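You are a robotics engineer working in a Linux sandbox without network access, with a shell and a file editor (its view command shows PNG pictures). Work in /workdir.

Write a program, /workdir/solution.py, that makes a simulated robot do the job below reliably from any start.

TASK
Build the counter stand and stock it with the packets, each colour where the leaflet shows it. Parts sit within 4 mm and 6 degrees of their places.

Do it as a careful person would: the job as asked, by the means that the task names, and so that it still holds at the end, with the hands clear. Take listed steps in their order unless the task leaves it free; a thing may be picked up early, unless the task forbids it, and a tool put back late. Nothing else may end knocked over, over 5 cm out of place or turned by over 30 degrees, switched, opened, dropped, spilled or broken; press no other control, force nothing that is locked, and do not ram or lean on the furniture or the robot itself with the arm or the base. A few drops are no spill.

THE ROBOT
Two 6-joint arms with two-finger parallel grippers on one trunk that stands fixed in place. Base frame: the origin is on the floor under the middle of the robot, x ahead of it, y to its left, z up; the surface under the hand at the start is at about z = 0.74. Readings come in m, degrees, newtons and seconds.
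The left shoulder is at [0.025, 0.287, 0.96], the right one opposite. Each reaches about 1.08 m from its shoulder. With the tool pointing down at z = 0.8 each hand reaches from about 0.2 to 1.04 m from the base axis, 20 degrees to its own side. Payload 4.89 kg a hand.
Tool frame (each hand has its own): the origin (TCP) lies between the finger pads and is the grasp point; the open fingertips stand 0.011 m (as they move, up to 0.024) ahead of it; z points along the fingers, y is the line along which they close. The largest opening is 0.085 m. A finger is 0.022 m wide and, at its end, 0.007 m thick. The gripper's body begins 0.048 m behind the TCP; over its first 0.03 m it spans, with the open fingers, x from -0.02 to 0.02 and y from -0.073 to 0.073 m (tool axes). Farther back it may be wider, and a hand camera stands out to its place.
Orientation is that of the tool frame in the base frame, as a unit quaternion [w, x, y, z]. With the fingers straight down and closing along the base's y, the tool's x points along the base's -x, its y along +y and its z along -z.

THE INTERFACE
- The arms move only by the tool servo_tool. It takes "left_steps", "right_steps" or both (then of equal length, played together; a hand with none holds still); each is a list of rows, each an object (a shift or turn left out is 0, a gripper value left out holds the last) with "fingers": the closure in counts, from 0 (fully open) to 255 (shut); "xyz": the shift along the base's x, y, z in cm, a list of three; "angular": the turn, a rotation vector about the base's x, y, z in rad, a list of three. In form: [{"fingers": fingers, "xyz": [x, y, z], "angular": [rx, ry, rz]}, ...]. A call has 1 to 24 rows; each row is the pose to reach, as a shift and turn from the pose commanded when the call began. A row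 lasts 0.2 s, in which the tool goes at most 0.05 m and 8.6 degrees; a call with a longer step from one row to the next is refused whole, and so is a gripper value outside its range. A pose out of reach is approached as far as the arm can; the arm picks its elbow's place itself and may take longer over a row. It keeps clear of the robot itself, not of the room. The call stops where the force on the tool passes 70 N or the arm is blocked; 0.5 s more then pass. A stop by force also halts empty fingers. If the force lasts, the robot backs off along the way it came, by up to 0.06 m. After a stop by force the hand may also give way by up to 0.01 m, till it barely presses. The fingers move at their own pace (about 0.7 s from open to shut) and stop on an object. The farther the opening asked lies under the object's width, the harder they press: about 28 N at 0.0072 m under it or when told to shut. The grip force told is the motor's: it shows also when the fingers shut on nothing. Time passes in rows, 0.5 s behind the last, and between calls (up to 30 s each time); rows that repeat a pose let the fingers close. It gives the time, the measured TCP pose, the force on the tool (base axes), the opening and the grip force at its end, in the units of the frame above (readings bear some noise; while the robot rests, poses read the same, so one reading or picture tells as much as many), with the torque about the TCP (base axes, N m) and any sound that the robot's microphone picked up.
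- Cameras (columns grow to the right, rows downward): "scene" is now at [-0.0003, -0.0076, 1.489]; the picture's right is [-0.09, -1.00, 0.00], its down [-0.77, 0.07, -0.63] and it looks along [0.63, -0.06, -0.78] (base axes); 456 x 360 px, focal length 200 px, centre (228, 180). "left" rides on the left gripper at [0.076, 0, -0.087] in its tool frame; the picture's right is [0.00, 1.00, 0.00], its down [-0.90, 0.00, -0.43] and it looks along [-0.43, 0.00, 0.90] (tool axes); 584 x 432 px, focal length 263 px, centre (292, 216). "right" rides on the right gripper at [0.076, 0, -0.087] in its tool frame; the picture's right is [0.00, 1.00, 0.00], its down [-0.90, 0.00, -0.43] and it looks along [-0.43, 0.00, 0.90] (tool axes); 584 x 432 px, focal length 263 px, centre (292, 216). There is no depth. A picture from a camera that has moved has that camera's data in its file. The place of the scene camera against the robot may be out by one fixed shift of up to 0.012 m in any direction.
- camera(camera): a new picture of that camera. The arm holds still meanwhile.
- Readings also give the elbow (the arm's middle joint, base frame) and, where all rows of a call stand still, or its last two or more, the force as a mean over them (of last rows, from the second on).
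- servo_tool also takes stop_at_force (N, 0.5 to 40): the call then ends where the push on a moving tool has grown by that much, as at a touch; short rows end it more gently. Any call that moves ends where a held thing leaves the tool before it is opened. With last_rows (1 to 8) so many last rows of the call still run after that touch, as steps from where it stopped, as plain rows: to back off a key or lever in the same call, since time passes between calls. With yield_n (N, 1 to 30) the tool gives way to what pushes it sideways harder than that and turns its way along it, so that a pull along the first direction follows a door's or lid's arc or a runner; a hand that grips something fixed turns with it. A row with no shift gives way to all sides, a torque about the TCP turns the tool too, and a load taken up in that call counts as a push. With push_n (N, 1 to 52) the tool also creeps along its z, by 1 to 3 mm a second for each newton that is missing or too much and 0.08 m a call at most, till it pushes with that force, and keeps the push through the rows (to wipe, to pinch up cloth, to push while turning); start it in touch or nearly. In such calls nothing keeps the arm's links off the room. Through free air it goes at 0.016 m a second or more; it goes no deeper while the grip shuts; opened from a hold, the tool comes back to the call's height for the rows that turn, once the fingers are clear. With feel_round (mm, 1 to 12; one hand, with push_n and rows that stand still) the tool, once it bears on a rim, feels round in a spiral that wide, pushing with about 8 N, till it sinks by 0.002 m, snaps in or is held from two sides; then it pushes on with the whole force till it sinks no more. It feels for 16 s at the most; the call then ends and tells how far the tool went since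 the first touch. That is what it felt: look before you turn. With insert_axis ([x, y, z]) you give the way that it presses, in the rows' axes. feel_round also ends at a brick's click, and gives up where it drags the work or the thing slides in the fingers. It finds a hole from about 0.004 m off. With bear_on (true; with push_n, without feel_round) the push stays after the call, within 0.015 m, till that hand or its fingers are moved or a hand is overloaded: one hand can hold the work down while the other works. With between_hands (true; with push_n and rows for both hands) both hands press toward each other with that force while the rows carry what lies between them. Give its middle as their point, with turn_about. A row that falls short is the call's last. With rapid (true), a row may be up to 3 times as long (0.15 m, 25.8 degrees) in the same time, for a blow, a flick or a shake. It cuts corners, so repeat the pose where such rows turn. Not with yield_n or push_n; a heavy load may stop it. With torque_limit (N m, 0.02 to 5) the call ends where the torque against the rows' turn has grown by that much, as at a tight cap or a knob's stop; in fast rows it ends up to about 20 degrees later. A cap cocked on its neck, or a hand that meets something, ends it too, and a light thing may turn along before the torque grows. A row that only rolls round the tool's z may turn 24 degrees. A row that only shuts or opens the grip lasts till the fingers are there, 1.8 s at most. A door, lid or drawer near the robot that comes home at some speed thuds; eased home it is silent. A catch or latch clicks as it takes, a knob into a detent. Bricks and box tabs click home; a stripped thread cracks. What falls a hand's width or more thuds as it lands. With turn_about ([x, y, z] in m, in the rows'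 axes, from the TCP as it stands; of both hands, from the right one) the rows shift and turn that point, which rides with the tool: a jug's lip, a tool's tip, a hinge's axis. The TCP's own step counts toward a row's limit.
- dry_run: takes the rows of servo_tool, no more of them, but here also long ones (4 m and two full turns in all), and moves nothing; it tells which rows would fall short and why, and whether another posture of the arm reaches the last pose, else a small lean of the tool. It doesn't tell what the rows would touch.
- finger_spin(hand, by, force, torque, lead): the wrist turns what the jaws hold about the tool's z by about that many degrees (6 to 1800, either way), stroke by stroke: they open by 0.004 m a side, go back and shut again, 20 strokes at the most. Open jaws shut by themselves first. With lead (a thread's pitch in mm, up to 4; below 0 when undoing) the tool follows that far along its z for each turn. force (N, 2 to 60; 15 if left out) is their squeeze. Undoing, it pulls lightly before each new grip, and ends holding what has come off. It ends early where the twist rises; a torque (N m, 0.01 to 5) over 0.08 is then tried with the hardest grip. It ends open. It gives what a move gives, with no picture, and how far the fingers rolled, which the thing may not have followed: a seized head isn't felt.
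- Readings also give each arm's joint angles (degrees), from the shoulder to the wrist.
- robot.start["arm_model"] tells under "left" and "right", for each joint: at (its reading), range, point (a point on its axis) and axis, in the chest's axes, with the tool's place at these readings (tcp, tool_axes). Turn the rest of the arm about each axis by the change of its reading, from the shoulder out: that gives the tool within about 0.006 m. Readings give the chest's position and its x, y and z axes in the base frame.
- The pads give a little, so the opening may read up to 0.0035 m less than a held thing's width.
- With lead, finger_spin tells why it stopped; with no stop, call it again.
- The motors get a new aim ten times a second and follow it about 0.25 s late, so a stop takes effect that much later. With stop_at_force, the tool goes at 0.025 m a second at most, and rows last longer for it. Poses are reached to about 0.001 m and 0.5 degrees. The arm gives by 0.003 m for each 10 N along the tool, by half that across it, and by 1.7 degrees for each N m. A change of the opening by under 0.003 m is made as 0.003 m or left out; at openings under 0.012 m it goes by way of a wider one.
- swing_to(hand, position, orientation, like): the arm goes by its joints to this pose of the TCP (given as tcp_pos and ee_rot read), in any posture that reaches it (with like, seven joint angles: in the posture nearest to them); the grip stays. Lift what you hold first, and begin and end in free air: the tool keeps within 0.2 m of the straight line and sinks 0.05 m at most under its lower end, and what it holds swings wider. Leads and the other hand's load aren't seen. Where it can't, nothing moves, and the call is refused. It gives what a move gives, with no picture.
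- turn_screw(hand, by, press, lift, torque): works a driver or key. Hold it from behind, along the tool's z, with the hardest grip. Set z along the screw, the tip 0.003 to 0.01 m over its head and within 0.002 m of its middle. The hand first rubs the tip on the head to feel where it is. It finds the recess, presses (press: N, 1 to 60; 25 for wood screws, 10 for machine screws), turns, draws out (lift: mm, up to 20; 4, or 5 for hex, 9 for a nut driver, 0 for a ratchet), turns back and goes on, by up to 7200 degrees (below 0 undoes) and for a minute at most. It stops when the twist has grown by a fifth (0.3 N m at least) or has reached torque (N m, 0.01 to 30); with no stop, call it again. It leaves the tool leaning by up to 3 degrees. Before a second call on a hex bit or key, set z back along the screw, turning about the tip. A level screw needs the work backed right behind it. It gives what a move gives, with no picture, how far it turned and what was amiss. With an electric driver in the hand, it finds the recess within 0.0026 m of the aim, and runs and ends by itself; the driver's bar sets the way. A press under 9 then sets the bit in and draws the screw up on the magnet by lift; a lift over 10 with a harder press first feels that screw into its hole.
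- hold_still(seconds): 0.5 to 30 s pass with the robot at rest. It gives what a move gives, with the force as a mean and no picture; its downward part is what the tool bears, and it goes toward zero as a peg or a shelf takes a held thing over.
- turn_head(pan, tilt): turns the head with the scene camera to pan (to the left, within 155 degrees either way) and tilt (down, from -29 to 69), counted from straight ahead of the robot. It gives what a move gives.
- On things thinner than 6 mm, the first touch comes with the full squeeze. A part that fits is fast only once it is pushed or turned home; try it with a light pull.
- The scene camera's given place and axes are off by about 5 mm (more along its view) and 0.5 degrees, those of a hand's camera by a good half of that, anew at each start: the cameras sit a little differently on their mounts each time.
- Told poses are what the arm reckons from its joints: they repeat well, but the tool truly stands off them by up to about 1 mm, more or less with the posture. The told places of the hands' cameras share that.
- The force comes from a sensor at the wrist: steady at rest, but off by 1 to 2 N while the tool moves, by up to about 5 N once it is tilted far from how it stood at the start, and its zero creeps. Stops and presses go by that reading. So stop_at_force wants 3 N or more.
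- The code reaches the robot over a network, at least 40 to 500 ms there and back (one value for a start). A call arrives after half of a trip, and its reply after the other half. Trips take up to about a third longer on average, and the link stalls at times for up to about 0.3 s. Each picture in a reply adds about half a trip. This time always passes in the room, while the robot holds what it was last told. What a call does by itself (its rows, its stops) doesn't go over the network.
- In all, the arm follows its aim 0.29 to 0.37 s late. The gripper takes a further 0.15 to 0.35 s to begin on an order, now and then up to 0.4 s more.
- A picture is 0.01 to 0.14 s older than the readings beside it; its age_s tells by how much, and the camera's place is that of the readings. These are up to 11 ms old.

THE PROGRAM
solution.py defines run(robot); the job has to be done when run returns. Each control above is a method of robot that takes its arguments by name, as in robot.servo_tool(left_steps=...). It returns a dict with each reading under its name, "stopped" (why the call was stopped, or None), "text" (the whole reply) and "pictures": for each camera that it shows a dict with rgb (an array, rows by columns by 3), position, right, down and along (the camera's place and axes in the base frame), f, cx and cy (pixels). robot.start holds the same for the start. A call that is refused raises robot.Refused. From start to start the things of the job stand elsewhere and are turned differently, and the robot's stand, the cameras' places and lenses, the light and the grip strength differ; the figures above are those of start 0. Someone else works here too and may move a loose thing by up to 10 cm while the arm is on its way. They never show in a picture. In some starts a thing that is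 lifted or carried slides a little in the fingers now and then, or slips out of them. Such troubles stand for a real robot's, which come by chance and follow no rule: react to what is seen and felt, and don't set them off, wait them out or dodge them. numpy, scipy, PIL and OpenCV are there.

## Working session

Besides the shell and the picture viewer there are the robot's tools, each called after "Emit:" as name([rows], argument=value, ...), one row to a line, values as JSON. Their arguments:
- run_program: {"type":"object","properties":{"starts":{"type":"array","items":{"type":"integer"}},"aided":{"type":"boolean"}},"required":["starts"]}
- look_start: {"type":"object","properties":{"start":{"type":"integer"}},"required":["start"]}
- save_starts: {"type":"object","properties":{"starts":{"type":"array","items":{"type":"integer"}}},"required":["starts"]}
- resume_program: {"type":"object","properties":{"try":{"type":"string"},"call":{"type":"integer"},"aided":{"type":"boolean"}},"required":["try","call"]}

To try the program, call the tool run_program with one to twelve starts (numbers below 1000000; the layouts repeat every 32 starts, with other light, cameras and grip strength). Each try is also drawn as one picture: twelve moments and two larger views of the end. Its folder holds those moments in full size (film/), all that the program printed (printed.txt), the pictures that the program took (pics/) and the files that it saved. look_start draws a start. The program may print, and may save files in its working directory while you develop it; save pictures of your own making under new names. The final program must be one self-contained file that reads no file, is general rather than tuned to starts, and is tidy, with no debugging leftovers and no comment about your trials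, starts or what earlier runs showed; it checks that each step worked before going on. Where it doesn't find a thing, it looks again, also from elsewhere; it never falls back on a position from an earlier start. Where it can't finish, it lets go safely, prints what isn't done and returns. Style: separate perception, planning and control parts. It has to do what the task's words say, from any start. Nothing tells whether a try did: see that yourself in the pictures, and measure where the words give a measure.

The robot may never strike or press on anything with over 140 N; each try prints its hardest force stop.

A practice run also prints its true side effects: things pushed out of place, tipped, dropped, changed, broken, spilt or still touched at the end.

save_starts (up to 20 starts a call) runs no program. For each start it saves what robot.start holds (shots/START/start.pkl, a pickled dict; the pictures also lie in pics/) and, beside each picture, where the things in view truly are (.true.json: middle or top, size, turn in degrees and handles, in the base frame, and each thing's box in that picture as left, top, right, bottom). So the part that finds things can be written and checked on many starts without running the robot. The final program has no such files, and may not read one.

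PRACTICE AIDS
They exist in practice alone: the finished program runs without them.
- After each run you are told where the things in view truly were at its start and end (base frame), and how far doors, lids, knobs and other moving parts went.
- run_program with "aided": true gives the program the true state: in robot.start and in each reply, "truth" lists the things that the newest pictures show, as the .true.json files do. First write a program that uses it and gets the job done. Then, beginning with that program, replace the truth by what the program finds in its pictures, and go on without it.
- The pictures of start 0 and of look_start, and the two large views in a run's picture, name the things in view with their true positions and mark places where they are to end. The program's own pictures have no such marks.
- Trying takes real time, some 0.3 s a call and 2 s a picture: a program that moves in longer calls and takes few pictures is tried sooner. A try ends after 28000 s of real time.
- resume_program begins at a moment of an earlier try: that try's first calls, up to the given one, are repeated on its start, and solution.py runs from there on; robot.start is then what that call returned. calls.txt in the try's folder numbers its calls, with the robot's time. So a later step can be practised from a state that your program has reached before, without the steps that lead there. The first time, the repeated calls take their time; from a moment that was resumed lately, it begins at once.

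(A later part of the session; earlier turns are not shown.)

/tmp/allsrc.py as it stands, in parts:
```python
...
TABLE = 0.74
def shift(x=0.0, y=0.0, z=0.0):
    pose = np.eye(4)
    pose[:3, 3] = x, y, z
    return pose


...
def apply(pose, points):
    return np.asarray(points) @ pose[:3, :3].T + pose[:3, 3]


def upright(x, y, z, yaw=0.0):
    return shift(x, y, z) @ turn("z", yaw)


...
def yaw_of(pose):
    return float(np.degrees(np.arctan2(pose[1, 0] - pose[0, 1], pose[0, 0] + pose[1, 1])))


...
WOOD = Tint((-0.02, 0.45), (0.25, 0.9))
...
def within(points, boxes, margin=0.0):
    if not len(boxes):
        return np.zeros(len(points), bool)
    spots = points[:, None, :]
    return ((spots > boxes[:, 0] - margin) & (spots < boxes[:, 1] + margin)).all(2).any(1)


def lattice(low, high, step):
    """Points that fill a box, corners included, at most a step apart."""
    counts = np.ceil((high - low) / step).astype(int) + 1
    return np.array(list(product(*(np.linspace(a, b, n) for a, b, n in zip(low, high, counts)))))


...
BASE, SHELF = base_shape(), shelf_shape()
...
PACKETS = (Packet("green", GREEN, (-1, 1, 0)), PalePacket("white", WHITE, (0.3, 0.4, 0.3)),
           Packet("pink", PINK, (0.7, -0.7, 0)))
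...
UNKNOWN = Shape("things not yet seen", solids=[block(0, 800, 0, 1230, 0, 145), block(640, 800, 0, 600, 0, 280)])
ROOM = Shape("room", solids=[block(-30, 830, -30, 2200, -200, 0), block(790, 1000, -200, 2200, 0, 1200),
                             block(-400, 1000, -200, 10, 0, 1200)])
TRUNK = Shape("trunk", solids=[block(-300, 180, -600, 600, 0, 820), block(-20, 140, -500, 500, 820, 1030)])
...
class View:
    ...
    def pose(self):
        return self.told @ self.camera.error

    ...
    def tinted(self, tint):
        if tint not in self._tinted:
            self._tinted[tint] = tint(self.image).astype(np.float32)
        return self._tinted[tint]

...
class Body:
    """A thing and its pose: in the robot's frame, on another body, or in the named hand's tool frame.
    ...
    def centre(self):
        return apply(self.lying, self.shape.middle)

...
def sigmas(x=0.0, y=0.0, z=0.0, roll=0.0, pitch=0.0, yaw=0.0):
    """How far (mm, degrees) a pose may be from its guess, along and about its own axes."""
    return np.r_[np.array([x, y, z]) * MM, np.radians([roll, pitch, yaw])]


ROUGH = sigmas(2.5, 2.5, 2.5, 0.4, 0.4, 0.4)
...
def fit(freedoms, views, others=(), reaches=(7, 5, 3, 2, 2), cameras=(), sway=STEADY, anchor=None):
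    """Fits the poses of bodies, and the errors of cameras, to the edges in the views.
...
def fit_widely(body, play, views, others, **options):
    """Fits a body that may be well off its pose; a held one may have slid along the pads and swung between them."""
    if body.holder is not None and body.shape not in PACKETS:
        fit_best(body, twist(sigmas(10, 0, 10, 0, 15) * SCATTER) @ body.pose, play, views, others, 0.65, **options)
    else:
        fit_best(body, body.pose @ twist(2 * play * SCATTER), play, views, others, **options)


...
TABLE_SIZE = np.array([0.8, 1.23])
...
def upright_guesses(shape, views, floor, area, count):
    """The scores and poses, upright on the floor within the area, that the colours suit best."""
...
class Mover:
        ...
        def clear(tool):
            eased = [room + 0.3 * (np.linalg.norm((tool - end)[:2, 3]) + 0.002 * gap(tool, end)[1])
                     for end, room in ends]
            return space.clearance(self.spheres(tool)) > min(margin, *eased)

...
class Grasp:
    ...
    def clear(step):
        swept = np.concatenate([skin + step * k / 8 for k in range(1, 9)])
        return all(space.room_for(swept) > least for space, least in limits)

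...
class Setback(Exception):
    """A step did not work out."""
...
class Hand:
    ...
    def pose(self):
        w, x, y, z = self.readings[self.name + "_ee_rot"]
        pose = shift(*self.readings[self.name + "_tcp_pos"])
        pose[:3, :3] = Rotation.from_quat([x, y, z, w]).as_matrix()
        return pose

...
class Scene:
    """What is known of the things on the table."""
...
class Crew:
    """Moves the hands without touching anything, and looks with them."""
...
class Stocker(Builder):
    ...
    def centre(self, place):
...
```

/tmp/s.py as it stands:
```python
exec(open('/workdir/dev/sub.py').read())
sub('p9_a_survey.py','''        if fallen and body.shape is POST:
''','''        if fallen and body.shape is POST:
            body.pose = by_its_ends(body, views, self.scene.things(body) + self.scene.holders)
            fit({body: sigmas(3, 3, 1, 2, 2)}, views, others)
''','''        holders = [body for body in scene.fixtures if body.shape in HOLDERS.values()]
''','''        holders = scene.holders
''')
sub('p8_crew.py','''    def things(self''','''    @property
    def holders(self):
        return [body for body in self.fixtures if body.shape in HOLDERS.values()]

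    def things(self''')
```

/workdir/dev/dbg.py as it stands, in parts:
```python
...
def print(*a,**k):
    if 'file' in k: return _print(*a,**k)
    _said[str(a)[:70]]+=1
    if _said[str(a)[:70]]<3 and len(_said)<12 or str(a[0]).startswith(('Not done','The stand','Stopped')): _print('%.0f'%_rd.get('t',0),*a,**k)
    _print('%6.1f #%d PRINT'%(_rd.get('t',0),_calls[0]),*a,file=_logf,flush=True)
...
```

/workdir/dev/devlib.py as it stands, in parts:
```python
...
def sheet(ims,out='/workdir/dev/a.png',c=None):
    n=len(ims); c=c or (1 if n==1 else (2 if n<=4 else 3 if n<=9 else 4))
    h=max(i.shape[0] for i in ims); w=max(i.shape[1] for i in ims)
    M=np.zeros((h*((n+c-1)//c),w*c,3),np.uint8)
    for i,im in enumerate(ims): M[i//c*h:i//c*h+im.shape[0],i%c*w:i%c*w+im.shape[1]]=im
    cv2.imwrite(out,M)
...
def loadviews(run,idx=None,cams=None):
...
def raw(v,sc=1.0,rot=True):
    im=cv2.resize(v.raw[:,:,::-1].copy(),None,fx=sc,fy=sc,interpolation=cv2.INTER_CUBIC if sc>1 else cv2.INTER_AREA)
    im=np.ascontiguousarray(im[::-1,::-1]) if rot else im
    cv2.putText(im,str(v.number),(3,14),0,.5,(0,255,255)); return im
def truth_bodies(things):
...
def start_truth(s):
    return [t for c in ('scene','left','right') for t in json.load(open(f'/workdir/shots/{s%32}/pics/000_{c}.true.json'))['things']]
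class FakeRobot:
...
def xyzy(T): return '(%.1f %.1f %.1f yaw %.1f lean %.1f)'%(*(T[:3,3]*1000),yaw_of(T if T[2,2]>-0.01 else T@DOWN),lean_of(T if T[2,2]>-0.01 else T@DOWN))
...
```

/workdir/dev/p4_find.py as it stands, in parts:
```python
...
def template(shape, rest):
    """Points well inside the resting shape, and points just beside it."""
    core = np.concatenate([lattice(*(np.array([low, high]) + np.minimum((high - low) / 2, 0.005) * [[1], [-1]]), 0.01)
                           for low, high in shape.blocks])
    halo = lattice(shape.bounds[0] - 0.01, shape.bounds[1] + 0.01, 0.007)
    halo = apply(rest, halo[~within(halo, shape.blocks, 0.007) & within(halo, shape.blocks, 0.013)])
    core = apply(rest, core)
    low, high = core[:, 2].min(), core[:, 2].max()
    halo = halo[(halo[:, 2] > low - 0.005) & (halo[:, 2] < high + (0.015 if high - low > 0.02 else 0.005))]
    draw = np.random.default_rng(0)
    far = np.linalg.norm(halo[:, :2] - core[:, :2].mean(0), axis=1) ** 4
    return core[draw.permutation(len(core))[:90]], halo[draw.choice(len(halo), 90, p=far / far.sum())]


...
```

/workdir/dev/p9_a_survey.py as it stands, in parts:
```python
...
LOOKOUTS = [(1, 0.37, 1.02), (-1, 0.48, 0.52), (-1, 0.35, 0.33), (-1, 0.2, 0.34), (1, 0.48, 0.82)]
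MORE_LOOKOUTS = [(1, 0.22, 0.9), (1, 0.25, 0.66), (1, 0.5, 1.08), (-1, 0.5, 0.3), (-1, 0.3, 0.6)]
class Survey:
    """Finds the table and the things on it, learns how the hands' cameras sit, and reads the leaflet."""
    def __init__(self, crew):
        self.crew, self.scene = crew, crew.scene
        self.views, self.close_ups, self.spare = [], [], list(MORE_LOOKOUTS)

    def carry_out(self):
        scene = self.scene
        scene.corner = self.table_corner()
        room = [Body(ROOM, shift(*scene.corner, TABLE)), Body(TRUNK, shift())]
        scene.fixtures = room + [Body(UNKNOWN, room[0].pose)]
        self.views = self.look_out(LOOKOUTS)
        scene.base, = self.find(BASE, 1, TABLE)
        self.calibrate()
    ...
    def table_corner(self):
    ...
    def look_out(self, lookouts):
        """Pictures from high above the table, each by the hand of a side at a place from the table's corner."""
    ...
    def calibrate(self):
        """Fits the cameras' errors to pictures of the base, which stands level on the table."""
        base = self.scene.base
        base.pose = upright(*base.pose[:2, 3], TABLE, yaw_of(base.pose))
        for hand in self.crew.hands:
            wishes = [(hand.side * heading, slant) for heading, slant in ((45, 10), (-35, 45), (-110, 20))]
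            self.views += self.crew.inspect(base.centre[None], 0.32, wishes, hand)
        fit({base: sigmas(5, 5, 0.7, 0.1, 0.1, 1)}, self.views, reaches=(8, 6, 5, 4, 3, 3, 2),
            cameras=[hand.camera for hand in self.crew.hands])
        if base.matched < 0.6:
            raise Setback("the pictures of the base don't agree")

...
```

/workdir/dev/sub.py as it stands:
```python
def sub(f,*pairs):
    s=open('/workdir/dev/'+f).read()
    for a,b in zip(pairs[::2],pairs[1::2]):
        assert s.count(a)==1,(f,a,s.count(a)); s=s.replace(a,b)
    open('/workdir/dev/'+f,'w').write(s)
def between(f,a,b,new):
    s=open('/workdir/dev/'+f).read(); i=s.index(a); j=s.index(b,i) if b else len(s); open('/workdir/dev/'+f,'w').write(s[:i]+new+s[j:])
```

```bash
cd /workdir; for f in runs/0[23]*/log.txt; do grep -H -m1 "find base" $f; done | sed -E "s#runs/([0-9]+)_start([0-9]+)/log.txt:.*find base \[[0-9, ]*\] [0-9.]*s \[\('\(([-0-9. ]*) yaw[^']*', np.float64\(([0-9.]*)\)\).*guesses \[([0-9.]*),.*#\4 \5 \1:\2 \3#" | sort -n | head -20;  for f in runs/0[23]*/log.txt; do grep -H -m1 "        base  .*seen" $f; done | awk '{print $NF, $1}' | sort -n | head
```

```text
0.38 0.71 037:459 658.7 -212.4 741.5
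0.4 0.73 037:447 716.8 -123.0 732.6
0.51 0.68 037:456 824.5 53.6 741.1
0.53 0.7 035:5003 656.9 -218.4 742.2
0.59 0.72 035:5012 666.1 -111.6 735.1
0.61 0.72 031:406 620.5 -67.9 734.5
0.63 0.7 020:82 661.2 -162.4 736.2
0.65 0.71 028:161 668.7 -65.9 736.7
0.65 0.72 020:92 761.2 -212.8 736.3
0.66 0.69 020:72 810.5 49.2 737.1
0.66 0.71 025:104 813.1 48.6 742.5
0.67 0.72 020:75 659.0 -212.3 735.9
0.69 0.7 036:429 667.1 -121.4 737.6
0.7 0.7 033:415 708.8 -114.3 741.9
0.7 0.71 027:111 665.9 -26.6 737.6
0.7 0.71 033:413 659.4 -112.6 736.2
0.7 0.72 030:111 666.3 -26.7 737.4
0.7 0.72 032:111 666.3 -26.7 737.4
0.7 0.73 026:156 758.7 -213.8 738.6
0.71 0.69 025:105 769.2 -213.7 739.0
0.49 runs/037_start456/log.txt:
0.84 runs/037_start447/log.txt:
0.88 runs/025_start106/log.txt:
0.88 runs/026_start136/log.txt:
0.88 runs/027_start106/log.txt:
0.88 runs/031_start405/log.txt:
0.88 runs/032_start405/log.txt:
0.88 runs/033_start414/log.txt:
0.89 runs/020_start72/log.txt:
0.89 runs/020_start85/log.txt:
```

```bash
cd /workdir/dev; cat > t_base.py <<'EOF'
exec(open('/workdir/dev/devlib.py').read())
ims=[]
for run in sys.argv[1:]:
    V,cams=loadviews(run,list(range(11))); 
    for c in cams.values(): c.error=np.eye(4)
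    views=[V[i] for i in range(5)]; corner=V[4].q['corner']; area=np.array([corner+.03,corner+TABLE_SIZE-.03])
    t=next(t for t in start_truth(int(run.split(':')[1])) if t['name']=='stand base'); print(run,t['centre'],t['yaw']+90,[c.gain for c in cams.values()])
    for s,p in upright_guesses(BASE,views,TABLE,area,7):
        b=Body(BASE,p); fit({b:sigmas(5,5,2,1,1,4)},views,sway=ROUGH); print('  %.2f'%s,xyzy(p),'->',xyzy(b.pose),'%.2f'%b.matched,b.seen)
    for v in (views[1],views[4]):
        ims+=[raw(v,.68),cv2.resize(np.dstack([(v.tinted(WOOD)*255).astype(np.uint8)]*3),None,fx=.68,fy=.68)[::-1,::-1]]
sheet(ims,c=4)
EOF
python3 t_base.py 037:456 037:447 037:459 035:5003
```

```text
037:456 [0.805, 0.048, 0.761] 0.0 [array([0.98, 1.  , 0.97], dtype=float32), array([0.99, 1.  , 0.98], dtype=float32)]
  0.68 (846.0 61.0 740.0 yaw 48.0 lean 0.0) -> (843.0 65.0 742.2 yaw 47.1 lean 1.1) 0.13 3736
  0.67 (810.0 105.0 740.0 yaw 132.0 lean 0.0) -> (809.6 105.1 738.6 yaw 131.7 lean 0.7) 0.13 3614
  0.66 (818.0 57.0 740.0 yaw 88.0 lean 0.0) -> (816.1 57.5 741.9 yaw 88.4 lean 2.4) 0.21 3376
  0.66 (830.0 73.0 740.0 yaw 68.0 lean 0.0) -> (828.1 74.9 738.5 yaw 68.3 lean 1.3) 0.13 3498
  0.65 (810.0 53.0 740.0 yaw -92.0 lean 0.0) -> (809.3 55.3 741.1 yaw -89.9 lean 0.9) 0.24 3486
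  0.65 (766.0 45.0 740.0 yaw -132.0 lean 0.0) -> (766.9 45.9 739.7 yaw -132.3 lean 0.3) 0.09 3803
  0.65 (830.0 57.0 740.0 yaw 0.0 lean 0.0) -> (824.5 53.6 741.1 yaw 0.2 lean 0.8) 0.51 3569
037:447 [0.705, -0.115, 0.761] 0.0 [array([1.02, 1.  , 0.99], dtype=float32), array([1.04, 1.  , 1.  ], dtype=float32)]
  0.73 (713.0 -115.0 740.0 yaw 180.0 lean 0.0) -> (712.6 -116.4 738.0 yaw -179.7 lean 1.0) 0.32 3699
  0.72 (725.0 -131.0 740.0 yaw 4.0 lean 0.0) -> (716.8 -123.0 732.6 yaw 2.2 lean 2.4) 0.40 3887
  0.69 (721.0 -115.0 740.0 yaw 88.0 lean 0.0) -> (719.0 -118.4 739.5 yaw 89.3 lean 1.0) 0.22 3652
  0.68 (749.0 -135.0 740.0 yaw 20.0 lean 0.0) -> (747.0 -135.2 740.5 yaw 20.4 lean 1.6) 0.14 3724
  0.68 (749.0 -107.0 740.0 yaw 52.0 lean 0.0) -> (749.1 -106.7 743.7 yaw 49.9 lean 0.8) 0.14 3590
  0.67 (709.0 -127.0 740.0 yaw -92.0 lean 0.0) -> (711.4 -119.8 738.0 yaw -91.1 lean 2.1) 0.21 3836
  0.67 (717.0 -87.0 740.0 yaw 144.0 lean 0.0) -> (716.4 -86.0 740.6 yaw 143.4 lean 1.0) 0.14 3527
037:459 [0.655, -0.215, 0.761] 0.0 [array([1.01, 1.  , 0.98], dtype=float32), array([1.05, 1.  , 0.97], dtype=float32)]
  0.71 (665.0 -213.0 740.0 yaw 88.0 lean 0.0) -> (666.6 -216.2 735.0 yaw 89.4 lean 0.5) 0.24 3629
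  0.70 (653.0 -217.0 740.0 yaw 180.0 lean 0.0) -> (655.6 -214.3 736.6 yaw -179.7 lean 0.9) 0.32 3335
  0.69 (669.0 -213.0 740.0 yaw 8.0 lean 0.0) -> (658.7 -212.4 741.5 yaw 3.3 lean 0.2) 0.38 3532
  0.69 (717.0 -217.0 740.0 yaw 36.0 lean 0.0) -> (715.1 -214.5 741.3 yaw 37.4 lean 1.4) 0.14 3665
  0.69 (689.0 -225.0 740.0 yaw 52.0 lean 0.0) -> (689.1 -224.1 740.3 yaw 52.7 lean 0.5) 0.14 3550
  0.68 (693.0 -205.0 740.0 yaw 52.0 lean 0.0) -> (694.1 -206.3 738.6 yaw 51.0 lean 1.1) 0.12 3555
  0.67 (697.0 -213.0 740.0 yaw 12.0 lean 0.0) -> (693.4 -216.8 742.2 yaw 11.5 lean 2.8) 0.14 3817
035:5003 [0.655, -0.215, 0.761] 0.0 [array([0.91, 1.  , 1.06], dtype=float32), array([0.96, 1.  , 1.07], dtype=float32)]
  0.70 (662.0 -224.0 740.0 yaw 0.0 lean 0.0) -> (656.9 -218.4 742.2 yaw -0.2 lean 0.7) 0.53 3451
  0.69 (666.0 -208.0 740.0 yaw 92.0 lean 0.0) -> (661.7 -206.6 741.1 yaw 90.7 lean 0.4) 0.23 3527
  0.69 (690.0 -216.0 740.0 yaw 52.0 lean 0.0) -> (691.1 -213.4 739.9 yaw 53.3 lean 1.4) 0.13 3522
  0.68 (654.0 -208.0 740.0 yaw 180.0 lean 0.0) -> (657.7 -211.8 738.4 yaw -179.8 lean 0.6) 0.32 3306
  0.67 (658.0 -216.0 740.0 yaw -92.0 lean 0.0) -> (661.0 -212.7 736.0 yaw -90.3 lean 2.0) 0.24 3763
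  0.67 (714.0 -212.0 740.0 yaw 36.0 lean 0.0) -> (713.6 -210.9 741.2 yaw 36.3 lean 0.6) 0.12 3659
  0.67 (662.0 -164.0 740.0 yaw 136.0 lean 0.0) -> (662.0 -162.2 741.3 yaw 135.5 lean 0.9) 0.13 3267
```

View /workdir/dev/a.png

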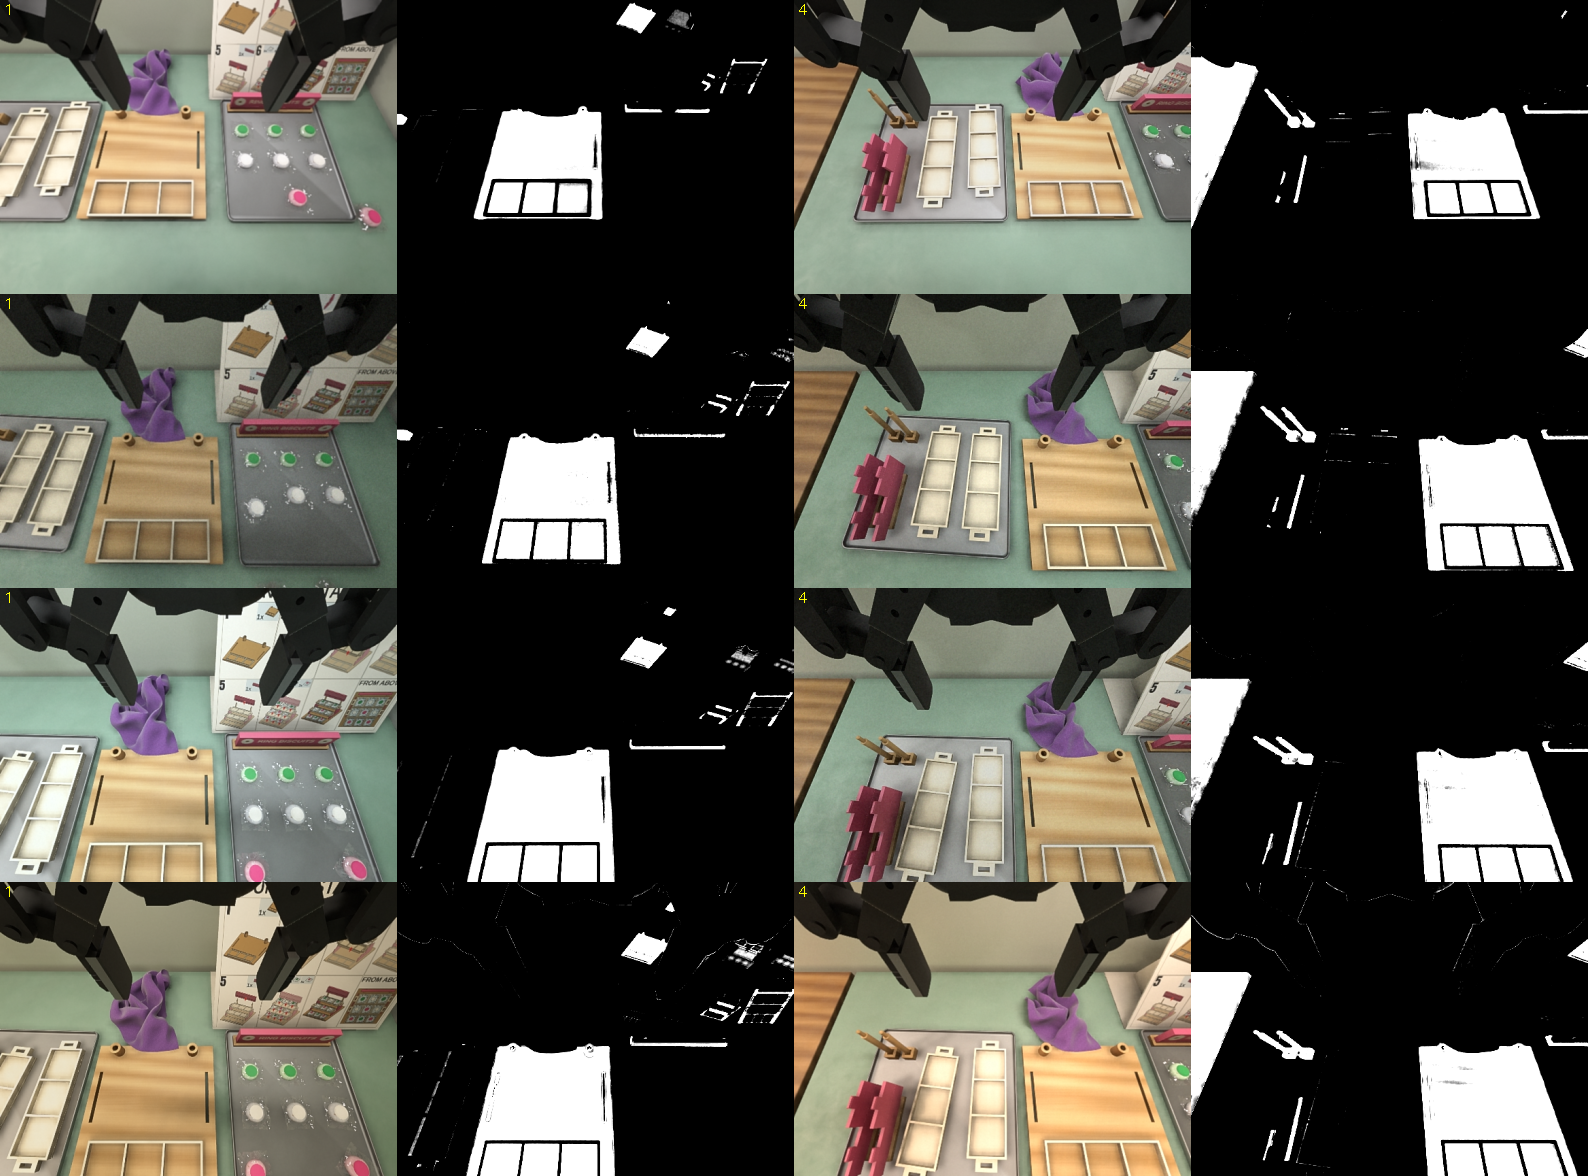

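```bash
cd /workdir/dev; cat > /tmp/ed.py <<'EOF'
exec(open('/workdir/dev/sub.py').read())
sub('p4_find.py','''    """Points well inside the resting shape, and points just beside it."""
    core = np.concatenate([lattice(*(np.array([low, high]) + np.minimum((high - low) / 2, 0.005) * [[1], [-1]]), 0.01)
                           for low, high in shape.blocks])
    halo = lattice(shape.bounds[0] - 0.01, shape.bounds[1] + 0.01, 0.007)
    halo = apply(rest, halo[~within(halo, shape.blocks, 0.007) & within(halo, shape.blocks, 0.013)])
''','''    """Points well inside the resting shape, and points just beside it. Of the base, only the plate counts."""
    blocks = shape.blocks[:1] if shape is BASE else shape.blocks
    core = np.concatenate([lattice(*(np.array([low, high]) + np.minimum((high - low) / 2, 0.005) * [[1], [-1]]), 0.01)
                           for low, high in blocks])
    halo = lattice(shape.bounds[0] - 0.01, shape.bounds[1] + 0.01, 0.007)
    halo = apply(rest, halo[~within(halo, blocks, 0.007) & within(halo, blocks, 0.013)])
''')
EOF
python3 /tmp/ed.py; python3 t_base.py 037:456 037:447 037:459 035:5003; cat t_seek.py | head -30; ls -d ../runs/0[23]*/ | wc -l; ls ../runs/0[123]*/v010_*.pkl | wc -l
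```

```text
037:456 [0.805, 0.048, 0.761] 0.0 [array([0.98, 1.  , 0.97], dtype=float32), array([0.99, 1.  , 0.98], dtype=float32)]
  0.79 (810.0 61.0 740.0 yaw 0.0 lean 0.0) -> (804.7 50.7 742.7 yaw 0.2 lean 0.3) 0.87 3595
  0.79 (814.0 61.0 740.0 yaw 180.0 lean 0.0) -> (810.9 56.6 743.5 yaw -179.8 lean 0.7) 0.31 3402
  0.75 (806.0 57.0 740.0 yaw -92.0 lean 0.0) -> (809.5 55.2 741.0 yaw -90.3 lean 1.0) 0.23 3495
  0.72 (818.0 49.0 740.0 yaw 96.0 lean 0.0) -> (817.9 47.8 741.4 yaw 95.2 lean 0.9) 0.18 3573
  0.67 (858.0 57.0 740.0 yaw 156.0 lean 0.0) -> (857.8 56.6 739.1 yaw 156.6 lean 1.1) 0.17 3426
  0.63 (838.0 81.0 740.0 yaw 132.0 lean 0.0) -> (835.8 80.0 739.0 yaw 132.4 lean 1.0) 0.16 3498
  0.62 (826.0 5.0 740.0 yaw 0.0 lean 0.0) -> (824.3 8.6 739.8 yaw -0.1 lean 2.6) 0.18 3689
037:447 [0.705, -0.115, 0.761] 0.0 [array([1.02, 1.  , 0.99], dtype=float32), array([1.04, 1.  , 1.  ], dtype=float32)]
  0.86 (721.0 -115.0 740.0 yaw 0.0 lean 0.0) -> (716.7 -116.4 738.1 yaw -0.1 lean 0.8) 0.74 3856
  0.84 (713.0 -123.0 740.0 yaw 180.0 lean 0.0) -> (714.0 -115.4 738.2 yaw -179.6 lean 0.5) 0.32 3701
  0.83 (717.0 -119.0 740.0 yaw -88.0 lean 0.0) -> (713.0 -115.8 742.4 yaw -89.4 lean 1.7) 0.24 3826
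  0.80 (709.0 -119.0 740.0 yaw 92.0 lean 0.0) -> (709.8 -117.8 740.9 yaw 90.5 lean 1.9) 0.24 3686
  0.66 (713.0 -71.0 740.0 yaw 92.0 lean 0.0) -> (710.1 -72.3 744.6 yaw 93.9 lean 1.6) 0.14 3562
  0.63 (757.0 -91.0 740.0 yaw 144.0 lean 0.0) -> (756.0 -91.1 738.5 yaw 144.6 lean 0.9) 0.14 3507
  0.61 (793.0 -119.0 740.0 yaw 180.0 lean 0.0) -> (788.0 -117.6 741.4 yaw -179.9 lean 1.4) 0.28 3503
037:459 [0.655, -0.215, 0.761] 0.0 [array([1.01, 1.  , 0.98], dtype=float32), array([1.05, 1.  , 0.97], dtype=float32)]
  0.87 (657.0 -217.0 740.0 yaw 180.0 lean 0.0) -> (658.0 -214.2 737.8 yaw -179.7 lean 0.7) 0.32 3315
  0.86 (657.0 -217.0 740.0 yaw 0.0 lean 0.0) -> (657.1 -215.8 738.4 yaw -0.0 lean 0.3) 0.86 3489
  0.83 (661.0 -213.0 740.0 yaw -88.0 lean 0.0) -> (658.7 -213.9 742.5 yaw -89.8 lean 2.0) 0.26 3725
  0.83 (657.0 -213.0 740.0 yaw 92.0 lean 0.0) -> (658.1 -214.6 738.8 yaw 90.3 lean 1.4) 0.24 3535
  0.68 (633.0 -241.0 740.0 yaw 16.0 lean 0.0) -> (634.3 -239.3 739.3 yaw 15.0 lean 0.5) 0.16 3251
  0.67 (657.0 -193.0 740.0 yaw -108.0 lean 0.0) -> (656.5 -193.8 742.2 yaw -107.5 lean 1.0) 0.18 3453
  0.64 (693.0 -185.0 740.0 yaw 144.0 lean 0.0) -> (690.5 -187.8 742.4 yaw 144.3 lean 0.6) 0.15 3381
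035:5003 [0.655, -0.215, 0.761] 0.0 [array([0.91, 1.  , 1.06], dtype=float32), array([0.96, 1.  , 1.07], dtype=float32)]
  0.85 (654.0 -208.0 740.0 yaw 180.0 lean 0.0) -> (657.7 -211.8 738.4 yaw -179.8 lean 0.6) 0.32 3306
  0.84 (662.0 -208.0 740.0 yaw 0.0 lean 0.0) -> (657.3 -211.8 740.1 yaw -0.1 lean 0.4) 0.84 3431
  0.82 (658.0 -216.0 740.0 yaw 92.0 lean 0.0) -> (661.4 -213.3 735.8 yaw 90.4 lean 1.9) 0.22 3539
  0.81 (658.0 -212.0 740.0 yaw -92.0 lean 0.0) -> (662.1 -212.5 737.0 yaw -91.1 lean 2.6) 0.22 3697
  0.62 (674.0 -240.0 740.0 yaw -48.0 lean 0.0) -> (674.2 -239.4 740.5 yaw -47.5 lean 0.8) 0.11 3566
  0.61 (650.0 -240.0 740.0 yaw -48.0 lean 0.0) -> (651.7 -240.5 739.5 yaw -47.7 lean 0.7) 0.10 3354
  0.61 (738.0 -216.0 740.0 yaw 176.0 lean 0.0) -> (732.3 -214.1 741.7 yaw 179.7 lean 0.7) 0.30 3573
exec(open('/workdir/dev/devlib.py').read())
import re
def cases(pat,what='post'):
    for d in sorted(glob.glob('/workdir/runs/%s/log.txt'%pat)):
        run=d.split('/')[3].replace('_start',':'); L=open(d).read().split('\n'); seen=set()
        for i,l in enumerate(L):
            m=re.search(r'find %s \[([\d, ]+)\]'%what,l)
            if m and any('SEEK' in x for x in L[max(0,i-20):i]) and len(m[1].split(','))<=4: yield run,eval(m[1]+',')
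            if run.startswith('029') and 'DROP' in l:
                idx=[int(x.split('view')[1].split()[0]) for x in L[i:] if ' view ' in x][:4]; yield run,idx
TN={'post':'sign post','side':'stepped side','shelf':'pocket shelf','header':'header sign'}
if __name__=='__main__':
  what=sys.argv[1]; shape={'post':POST,'side':SIDE,'shelf':SHELF,'header':HEADER}[what]; ims=[]
  for pat in sys.argv[2:]:
    done=set()
    for run,idx in cases(pat,what):
        scene,crew,v=world_at(run,idx[-1]); V,_=loadviews(run,idx); views=list(V.values())
        T={tuple(t['centre']):t for v in views for t in v.truth or [] if t['name']==TN[what]}
        known=[b for b in scene.things() if b.shape is shape]
        T=[t for t in T.values() if all(np.linalg.norm(b.centre-t['centre'])>.012 for b in known)]
        key=(run,str([t['centre'] for t in T]),len(scene.mounted))
        if key in done: continue
        done.add(key)
        c=np.array(T[-1]['centre']) if T else scene.base.centre
        t0=time.time(); F=Survey(crew).identify(shape,views,np.clip(around(c+[.04,.03,0],.27),*scene.area))
        print(run,idx[0],len(scene.mounted),[(t['centre'],t['tilt']) for t in T],'->',[('%.0f'%(1000*min([np.linalg.norm(b.centre-t['centre']) for t in T] or [9])),'%.2f'%b.matched) for b in F],'%.1fs'%(time.time()-t0),flush=True)
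97
112
```

```bash
cd /workdir/dev; cat > /tmp/ed.py <<'EOF'
exec(open('/workdir/dev/sub.py').read())
sub('p9_a_survey.py','''        self.views, self.close_ups, self.spare = [], [], list(MORE_LOOKOUTS)

    def carry_out(self):
        scene = self.scene
        scene.corner = self.table_corner()
        room = [Body(ROOM, shift(*scene.corner, TABLE)), Body(TRUNK, shift())]
        scene.fixtures = room + [Body(UNKNOWN, room[0].pose)]
        self.views = self.look_out(LOOKOUTS)
''','''        self.views, self.close_ups, self.spare = [], [], []

    def carry_out(self):
        self.scene.corner = self.table_corner()
        try:
            self.take_stock(LOOKOUTS, MORE_LOOKOUTS)
        except Setback as setback:
            print(f"Looking again: {setback}")
            self.take_stock(LOOKOUTS + MORE_LOOKOUTS, ())

    def take_stock(self, lookouts, spare):
        """Finds all things afresh, from these lookouts and, if need be, from the spare ones."""
        scene, room = self.scene, [Body(ROOM, shift(*self.scene.corner, TABLE)), Body(TRUNK, shift())]
        scene.base, scene.loose, scene.fixtures = None, [], room + [Body(UNKNOWN, room[0].pose)]
        for hand in self.crew.hands:
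            hand.camera.error = np.eye(4)
        self.views, self.spare = self.look_out(lookouts), list(spare)
''','''        base = self.scene.base
        base.pose = upright(*base.pose[:2, 3], TABLE, yaw_of(base.pose))
        for hand in self.crew.hands:
''','''        base = self.scene.base
        fit_widely(base, sigmas(5, 5, 1, 0.3, 0.3, 2), self.views, (), sway=ROUGH)
        base.pose = upright(*base.pose[:2, 3], TABLE, yaw_of(base.pose))
        for hand in self.crew.hands:
''','''        if base.matched < 0.6:
            raise Setback("the pictures of the base don't agree")''','''        if base.matched < 0.7:
            raise Setback("the pictures of the base don't agree")''')
EOF
python3 /tmp/ed.py; cat > t_sur.py <<'EOF'
exec(open('/workdir/dev/devlib.py').read())
runs=sorted({os.path.basename(os.path.dirname(f)).replace('_start',':') for f in glob.glob('/workdir/runs/%s/v010_*.pkl'%sys.argv[1])})
seen=set(); part,parts=int(sys.argv[2]),int(sys.argv[3])
runs=[r for r in runs[::-1] if r.split(':')[1] not in seen and not seen.add(r.split(':')[1])][part::parts]
_fp=find_parts; LOG=[]
def find_parts(shape,guesses,play,views,count,known=(),fixtures=()):
    out=_fp(shape,guesses,play,views,count,known,fixtures); LOG.append('%s %s/%s'%(shape.name[:2],'%.2f'%min([b.matched for b in out] or [0]),'%.2f'%guesses[min(count,len(guesses))-1][0])); return out
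for run in runs:
    n=int(run.split(':')[1]); scene=Scene(); crew=Crew(FakeRobot(n),scene); cams={h.name:h.camera for h in crew.hands}
    V,_=loadviews(run,list(range(11)),cams); scene.corner=V[4].q.get('corner')
    if scene.corner is None: continue
    S=Survey(crew); q=[[V[i] for i in (5,6,7)],[V[i] for i in (8,9,10)]]; crew.inspect=lambda *a:q.pop(0); S.look_out=lambda l:[V[i] for i in range(5)]
    LOG.clear(); t0=time.time()
    try: S.take_stock(LOOKOUTS,())
    except Setback as e: print(run,'FAILED',e,LOG,flush=True); continue
    T=truth_bodies(start_truth(n)+[t for v in V.values() for t in v.truth or []]); worst={}
    for b in [scene.base]+scene.loose:
        k='packet' if b.shape in PACKETS else b.shape.name
        d=99 if b.lost else min(np.linalg.norm(b.centre[:2]-(np.array(t['centre']) if k=='packet' else t.centre)[:2]) for t in T[k])*1000
        worst.setdefault(k,[]).append(d)
    print(run,'cal %.2f'%scene.base.matched,' '.join(LOG),'|',' '.join('%s %.0f'%(k[:2],max(v)) for k,v in worst.items()),'%.0fs'%(time.time()-t0),flush=True)
EOF
export OMP_NUM_THREADS=1 OPENBLAS_NUM_THREADS=1; (timeout 570 python3 t_sur.py '0[23]*' 0 2 > /tmp/s0.txt 2>&1 &); timeout 570 python3 t_sur.py '0[23]*' 1 2 > /tmp/s1.txt 2>&1; sleep 5; cat /tmp/s0.txt /tmp/s1.txt
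```

```text
037:459 cal 0.89 ba 0.86/0.87 sh 0.76/0.66 si 0.58/0.80 he 0.89/0.61 po 0.79/0.85 | ba 1 sh 1 si 1 he 1 po 1 pa 83 12s
037:453 cal 0.89 ba 0.85/0.87 sh 0.78/0.85 si 0.51/0.83 he 0.84/0.64 po 0.78/0.89 | ba 0 sh 0 si 1 he 1 po 0 pa 82 12s
037:447 cal 0.89 ba 0.74/0.86 sh 0.79/0.82 si 0.56/0.81 he 0.86/0.65 po 0.80/0.89 | ba 0 sh 0 si 0 he 1 po 1 pa 83 12s
037:435 cal 0.90 ba 0.86/0.88 sh 0.82/0.74 si 0.52/0.83 he 0.84/0.65 po 0.85/0.88 | ba 1 sh 0 si 1 he 0 po 0 pa 75 13s
036:441 cal 0.89 ba 0.85/0.87 sh 0.82/0.87 si 0.49/0.79 he 0.85/0.64 po 0.83/0.88 | ba 1 sh 1 si 1 he 1 po 1 pa 3 12s
036:432 cal 0.90 ba 0.86/0.88 sh 0.81/0.80 si 0.50/0.80 he 0.86/0.62 po 0.81/0.86 | ba 0 sh 0 si 1 he 0 po 0 pa 2 13s
036:423 cal 0.90 ba 0.86/0.86 sh 0.84/0.80 si 0.44/0.83 he 0.87/0.65 po 0.78/0.83 | ba 0 sh 1 si 1 he 0 po 1 pa 81 13s
035:5012 cal 0.90 ba 0.87/0.89 sh 0.83/0.79 si 0.56/0.83 he 0.90/0.64 po 0.85/0.89 | ba 1 sh 1 si 0 he 1 po 1 pa 82 13s
035:5003 cal 0.89 ba 0.84/0.85 sh 0.62/0.44 si 0.56/0.78 he 0.84/0.61 po 0.83/0.79 | ba 1 sh 1 si 0 he 0 po 1 pa 82 13s
033:414 cal 0.88 ba 0.85/0.91 sh 0.78/0.83 si 0.55/0.82 he 0.85/0.64 po 0.76/0.88 | ba 1 sh 1 si 1 he 1 po 1 pa 83 13s
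032:412 cal 0.89 ba 0.85/0.87 sh 0.78/0.66 si 0.59/0.81 he 0.81/0.64 po 0.81/0.90 | ba 0 sh 1 si 1 he 0 po 1 pa 2 13s
032:410 cal 0.89 ba 0.85/0.88 sh 0.79/0.85 si 0.51/0.80 he 0.87/0.65 po 0.85/0.88 | ba 0 sh 1 si 0 he 0 po 1 pa 82 13s
032:113 cal 0.89 ba 0.85/0.88 sh 0.81/0.83 si 0.50/0.81 he 0.86/0.65 po 0.84/0.89 | ba 1 sh 0 si 1 he 1 po 1 pa 4 12s
031:407 cal 0.90 ba 0.87/0.88 sh 0.84/0.61 si 0.52/0.80 he 0.82/0.64 po 0.79/0.88 | ba 1 sh 1 si 0 he 1 po 1 pa 83 13s
031:404 cal 0.90 ba 0.86/0.88 sh 0.80/0.79 si 0.60/0.81 he 0.85/0.62 po 0.81/0.90 | ba 1 sh 1 si 1 he 1 po 1 pa 83 12s
031:402 cal 0.89 ba 0.86/0.89 sh 0.83/0.81 si 0.50/0.81 he 0.89/0.63 po 0.72/0.88 | ba 0 sh 0 si 1 he 0 po 0 pa 83 12s
031:400 cal 0.90 ba 0.87/0.87 sh 0.82/0.60 si 0.54/0.83 he 0.82/0.64 po 0.85/0.88 | ba 0 sh 1 si 0 he 0 po 0 pa 2 12s
030:108 cal 0.89 ba 0.86/0.86 sh 0.84/0.83 si 0.54/0.80 he 0.91/0.63 po 0.83/0.89 | ba 0 sh 1 si 1 he 0 po 1 pa 1 12s
029:164 cal 0.90 ba 0.86/0.87 sh 0.83/0.82 si 0.51/0.81 he 0.87/0.63 po 0.74/0.88 | ba 1 sh 0 si 1 he 0 po 1 pa 83 12s
029:162 cal 0.90 ba 0.86/0.85 sh 0.81/0.61 si 0.57/0.77 he 0.87/0.64 po 0.81/0.89 | ba 0 sh 1 si 1 he 0 po 1 pa 83 13s
029:160 cal 0.89 ba 0.85/0.88 sh 0.80/0.80 si 0.49/0.81 he 0.79/0.62 po 0.83/0.89 | ba 0 sh 0 si 1 he 1 po 1 pa 83 13s
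027:110 cal 0.90 ba 0.86/0.87 sh 0.84/0.81 si 0.52/0.86 he 0.90/0.64 po 0.81/0.88 | ba 0 sh 0 si 0 he 1 po 1 pa 82 13s
026:156 cal 0.90 ba 0.87/0.85 sh 0.83/0.68 si 0.58/0.83 he 0.84/0.64 po 0.78/0.87 | ba 0 sh 0 si 1 he 1 po 0 pa 2 13s
026:146 cal 0.89 ba 0.86/0.88 sh 0.81/0.71 si 0.50/0.83 he 0.85/0.63 po 0.85/0.89 | ba 0 sh 0 si 1 he 1 po 0 pa 83 13s
026:136 cal 0.88 ba 0.86/0.84 sh 0.78/0.83 si 0.61/0.82 he 0.87/0.65 po 0.80/0.85 | ba 0 sh 1 si 1 he 1 po 1 pa 2 13s
025:105 cal 0.90 ba 0.87/0.84 sh 0.85/0.82 si 0.59/0.82 he 0.90/0.65 po 0.77/0.88 | ba 0 sh 0 si 1 he 1 po 1 pa 79 12s
022:103 cal 0.90 ba 0.85/0.91 sh 0.83/0.82 si 0.56/0.80 he 0.86/0.61 po 0.73/0.79 | ba 1 sh 1 si 2 he 1 po 0 pa 3 13s
022:101 cal 0.90 ba 0.87/0.89 sh 0.83/0.69 si 0.47/0.85 he 0.88/0.64 po 0.87/0.88 | ba 1 sh 0 si 0 he 1 po 0 pa 82 13s
021:98 cal 0.90 ba 0.87/0.85 sh 0.84/0.80 si 0.54/0.80 he 0.87/0.62 po 0.81/0.88 | ba 0 sh 1 si 1 he 1 po 1 pa 3 13s
021:96 cal 0.89 ba 0.86/0.88 sh 0.82/0.78 si 0.56/0.81 he 0.84/0.63 po 0.82/0.90 | ba 1 sh 1 si 1 he 2 po 1 pa 82 13s
021:82 cal 0.90 ba 0.86/0.86 sh 0.78/0.57 si 0.54/0.81 he 0.85/0.64 po 0.84/0.89 | ba 0 sh 1 si 0 he 1 po 0 pa 81 13s
021:100 cal 0.89 ba 0.86/0.86 sh 0.82/0.82 si 0.54/0.81 he 0.87/0.64 po 0.81/0.88 | ba 0 sh 0 si 1 he 1 po 1 pa 83 12s
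020:89 cal 0.90 ba 0.87/0.85 sh 0.85/0.82 si 0.53/0.78 he 0.86/0.65 po 0.81/0.87 | ba 1 sh 0 si 0 he 1 po 1 pa 82 12s
037:456 cal 0.89 ba 0.87/0.79 sh 0.78/0.55 si 0.52/0.79 he 0.84/0.63 po 0.79/0.83 | ba 1 sh 0 si 0 he 1 po 0 pa 2 12s
037:450 cal 0.90 ba 0.85/0.85 sh 0.83/0.83 si 0.56/0.83 he 0.88/0.64 po 0.77/0.89 | ba 0 sh 1 si 1 he 1 po 2 pa 82 12s
037:444 cal 0.89 ba 0.86/0.89 sh 0.84/0.85 si 0.59/0.80 he 0.86/0.66 po 0.76/0.89 | ba 0 sh 1 si 1 he 0 po 1 pa 2 12s
037:426 cal 0.90 ba 0.87/0.89 sh 0.84/0.70 si 0.56/0.82 he 0.83/0.63 po 0.83/0.89 | ba 1 sh 0 si 1 he 1 po 1 pa 3 12s
036:438 cal 0.90 ba 0.86/0.88 sh 0.79/0.67 si 0.53/0.82 he 0.82/0.63 po 0.82/0.89 | ba 0 sh 1 si 1 he 0 po 0 pa 82 13s
036:429 cal 0.91 ba 0.87/0.84 sh 0.82/0.77 si 0.52/0.80 he 0.86/0.64 po 0.78/0.88 | ba 0 sh 0 si 0 he 1 po 0 pa 82 12s
036:420 cal 0.89 ba 0.86/0.88 sh 0.83/0.85 si 0.50/0.82 he 0.88/0.62 po 0.72/0.89 | ba 1 sh 1 si 1 he 1 po 1 pa 82 13s
035:5009 cal 0.89 ba 0.85/0.86 sh 0.83/0.78 si 0.56/0.85 he 0.85/0.65 po 0.76/0.88 | ba 1 sh 1 si 0 he 1 po 1 pa 3 13s
033:415 cal 0.89 ba 0.84/0.84 sh 0.81/0.77 si 0.55/0.81 he 0.88/0.65 po 0.85/0.89 | ba 0 sh 0 si 1 he 0 po 1 pa 1 13s
033:413 cal 0.90 ba 0.86/0.87 sh 0.80/0.71 si 0.55/0.80 he 0.86/0.65 po 0.83/0.88 | ba 1 sh 1 si 1 he 1 po 1 pa 83 13s
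032:411 cal 0.90 ba 0.86/0.88 sh 0.84/0.75 si 0.53/0.80 he 0.85/0.63 po 0.82/0.85 | ba 1 sh 1 si 1 he 1 po 1 pa 79 13s
032:405 cal 0.88 ba 0.86/0.87 sh 0.71/0.69 si 0.52/0.79 he 0.86/0.62 po 0.85/0.89 | ba 0 sh 0 si 1 he 0 po 0 pa 82 12s
032:111 cal 0.90 ba 0.87/0.87 sh 0.84/0.80 si 0.52/0.81 he 0.87/0.62 po 0.83/0.88 | ba 0 sh 0 si 1 he 0 po 1 pa 82 12s
031:406 cal 0.90 ba 0.86/0.85 sh 0.75/0.60 si 0.52/0.82 he 0.90/0.63 po 0.84/0.88 | ba 1 sh 1 si 1 he 1 po 1 pa 82 12s
031:403 cal 0.90 ba 0.76/0.86 sh 0.83/0.82 si 0.49/0.78 he 0.84/0.63 po 0.83/0.89 | ba 0 sh 0 si 0 he 0 po 0 pa 75 12s
031:401 cal 0.89 ba 0.84/0.86 sh 0.81/0.83 si 0.55/0.80 he 0.85/0.64 po 0.81/0.88 | ba 1 sh 0 si 0 he 0 po 0 pa 2 12s
030:112 cal 0.89 ba 0.85/0.87 sh 0.82/0.82 si 0.55/0.79 he 0.82/0.65 po 0.84/0.88 | ba 1 sh 1 si 0 he 1 po 0 pa 3 12s
030:107 cal 0.89 ba 0.85/0.88 sh 0.82/0.85 si 0.58/0.80 he 0.86/0.63 po 0.86/0.89 | ba 0 sh 1 si 1 he 0 po 0 pa 83 12s
029:163 cal 0.89 ba 0.86/0.88 sh 0.83/0.78 si 0.59/0.81 he 0.86/0.63 po 0.77/0.79 | ba 0 sh 1 si 1 he 0 po 1 pa 2 12s
029:161 cal 0.91 ba 0.88/0.85 sh 0.82/0.68 si 0.51/0.86 he 0.87/0.64 po 0.84/0.88 | ba 0 sh 1 si 1 he 0 po 1 pa 81 13s
028:165 cal 0.90 ba 0.87/0.87 sh 0.84/0.75 si 0.56/0.82 he 0.86/0.64 po 0.85/0.87 | ba 1 sh 0 si 0 he 0 po 0 pa 83 13s
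027:106 cal 0.88 ba 0.83/0.86 sh 0.77/0.84 si 0.56/0.81 he 0.81/0.65 po 0.83/0.90 | ba 0 sh 1 si 1 he 1 po 1 pa 2 12s
026:149 cal 0.90 ba 0.86/0.87 sh 0.83/0.75 si 0.48/0.79 he 0.85/0.63 po 0.83/0.87 | ba 0 sh 1 si 1 he 1 po 1 pa 83 12s
026:139 cal 0.89 ba 0.86/0.88 sh 0.80/0.87 si 0.58/0.81 he 0.84/0.62 po 0.81/0.77 | ba 1 sh 1 si 1 he 1 po 1 pa 82 13s
025:109 cal 0.90 ba 0.86/0.84 sh 0.78/0.52 si 0.53/0.83 he 0.88/0.63 po 0.82/0.88 | ba 1 sh 1 si 0 he 1 po 1 pa 83 12s
025:104 cal 0.91 ba 0.74/0.84 sh 0.81/0.65 si 0.50/0.78 he 0.88/0.65 po 0.79/0.71 | ba 1 sh 0 si 0 he 0 po 6 pa 2 12s
022:102 cal 0.89 ba 0.86/0.84 sh 0.78/0.64 si 0.59/0.81 he 0.84/0.64 po 0.84/0.77 | ba 0 sh 1 si 0 he 0 po 1 pa 82 13s
021:99 cal 0.89 ba 0.86/0.87 sh 0.82/0.86 si 0.59/0.81 he 0.86/0.65 po 0.75/0.77 | ba 0 sh 1 si 1 he 1 po 1 pa 82 13s
021:97 cal 0.89 ba 0.86/0.85 sh 0.81/0.69 si 0.48/0.86 he 0.81/0.65 po 0.84/0.89 | ba 0 sh 1 si 0 he 0 po 1 pa 82 12s
021:85 cal 0.90 ba 0.86/0.87 sh 0.82/0.81 si 0.53/0.81 he 0.90/0.64 po 0.87/0.88 | ba 0 sh 1 si 1 he 1 po 1 pa 82 13s
021:75 cal 0.90 ba 0.87/0.88 sh 0.83/0.78 si 0.54/0.78 he 0.88/0.59 po 0.80/0.87 | ba 1 sh 1 si 2 he 1 po 1 pa 82 13s
020:92 cal 0.90 ba 0.86/0.86 sh 0.85/0.81 si 0.55/0.79 he 0.87/0.66 po 0.83/0.84 | ba 0 sh 0 si 1 he 0 po 0 pa 81 12s
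020:72 cal 0.89 ba 0.50/0.83 sh 0.78/0.56 si 0.59/0.79 he 0.87/0.65 po 0.78/0.71 | ba 1 sh 0 si 0 he 1 po 6 pa 2 15s
```

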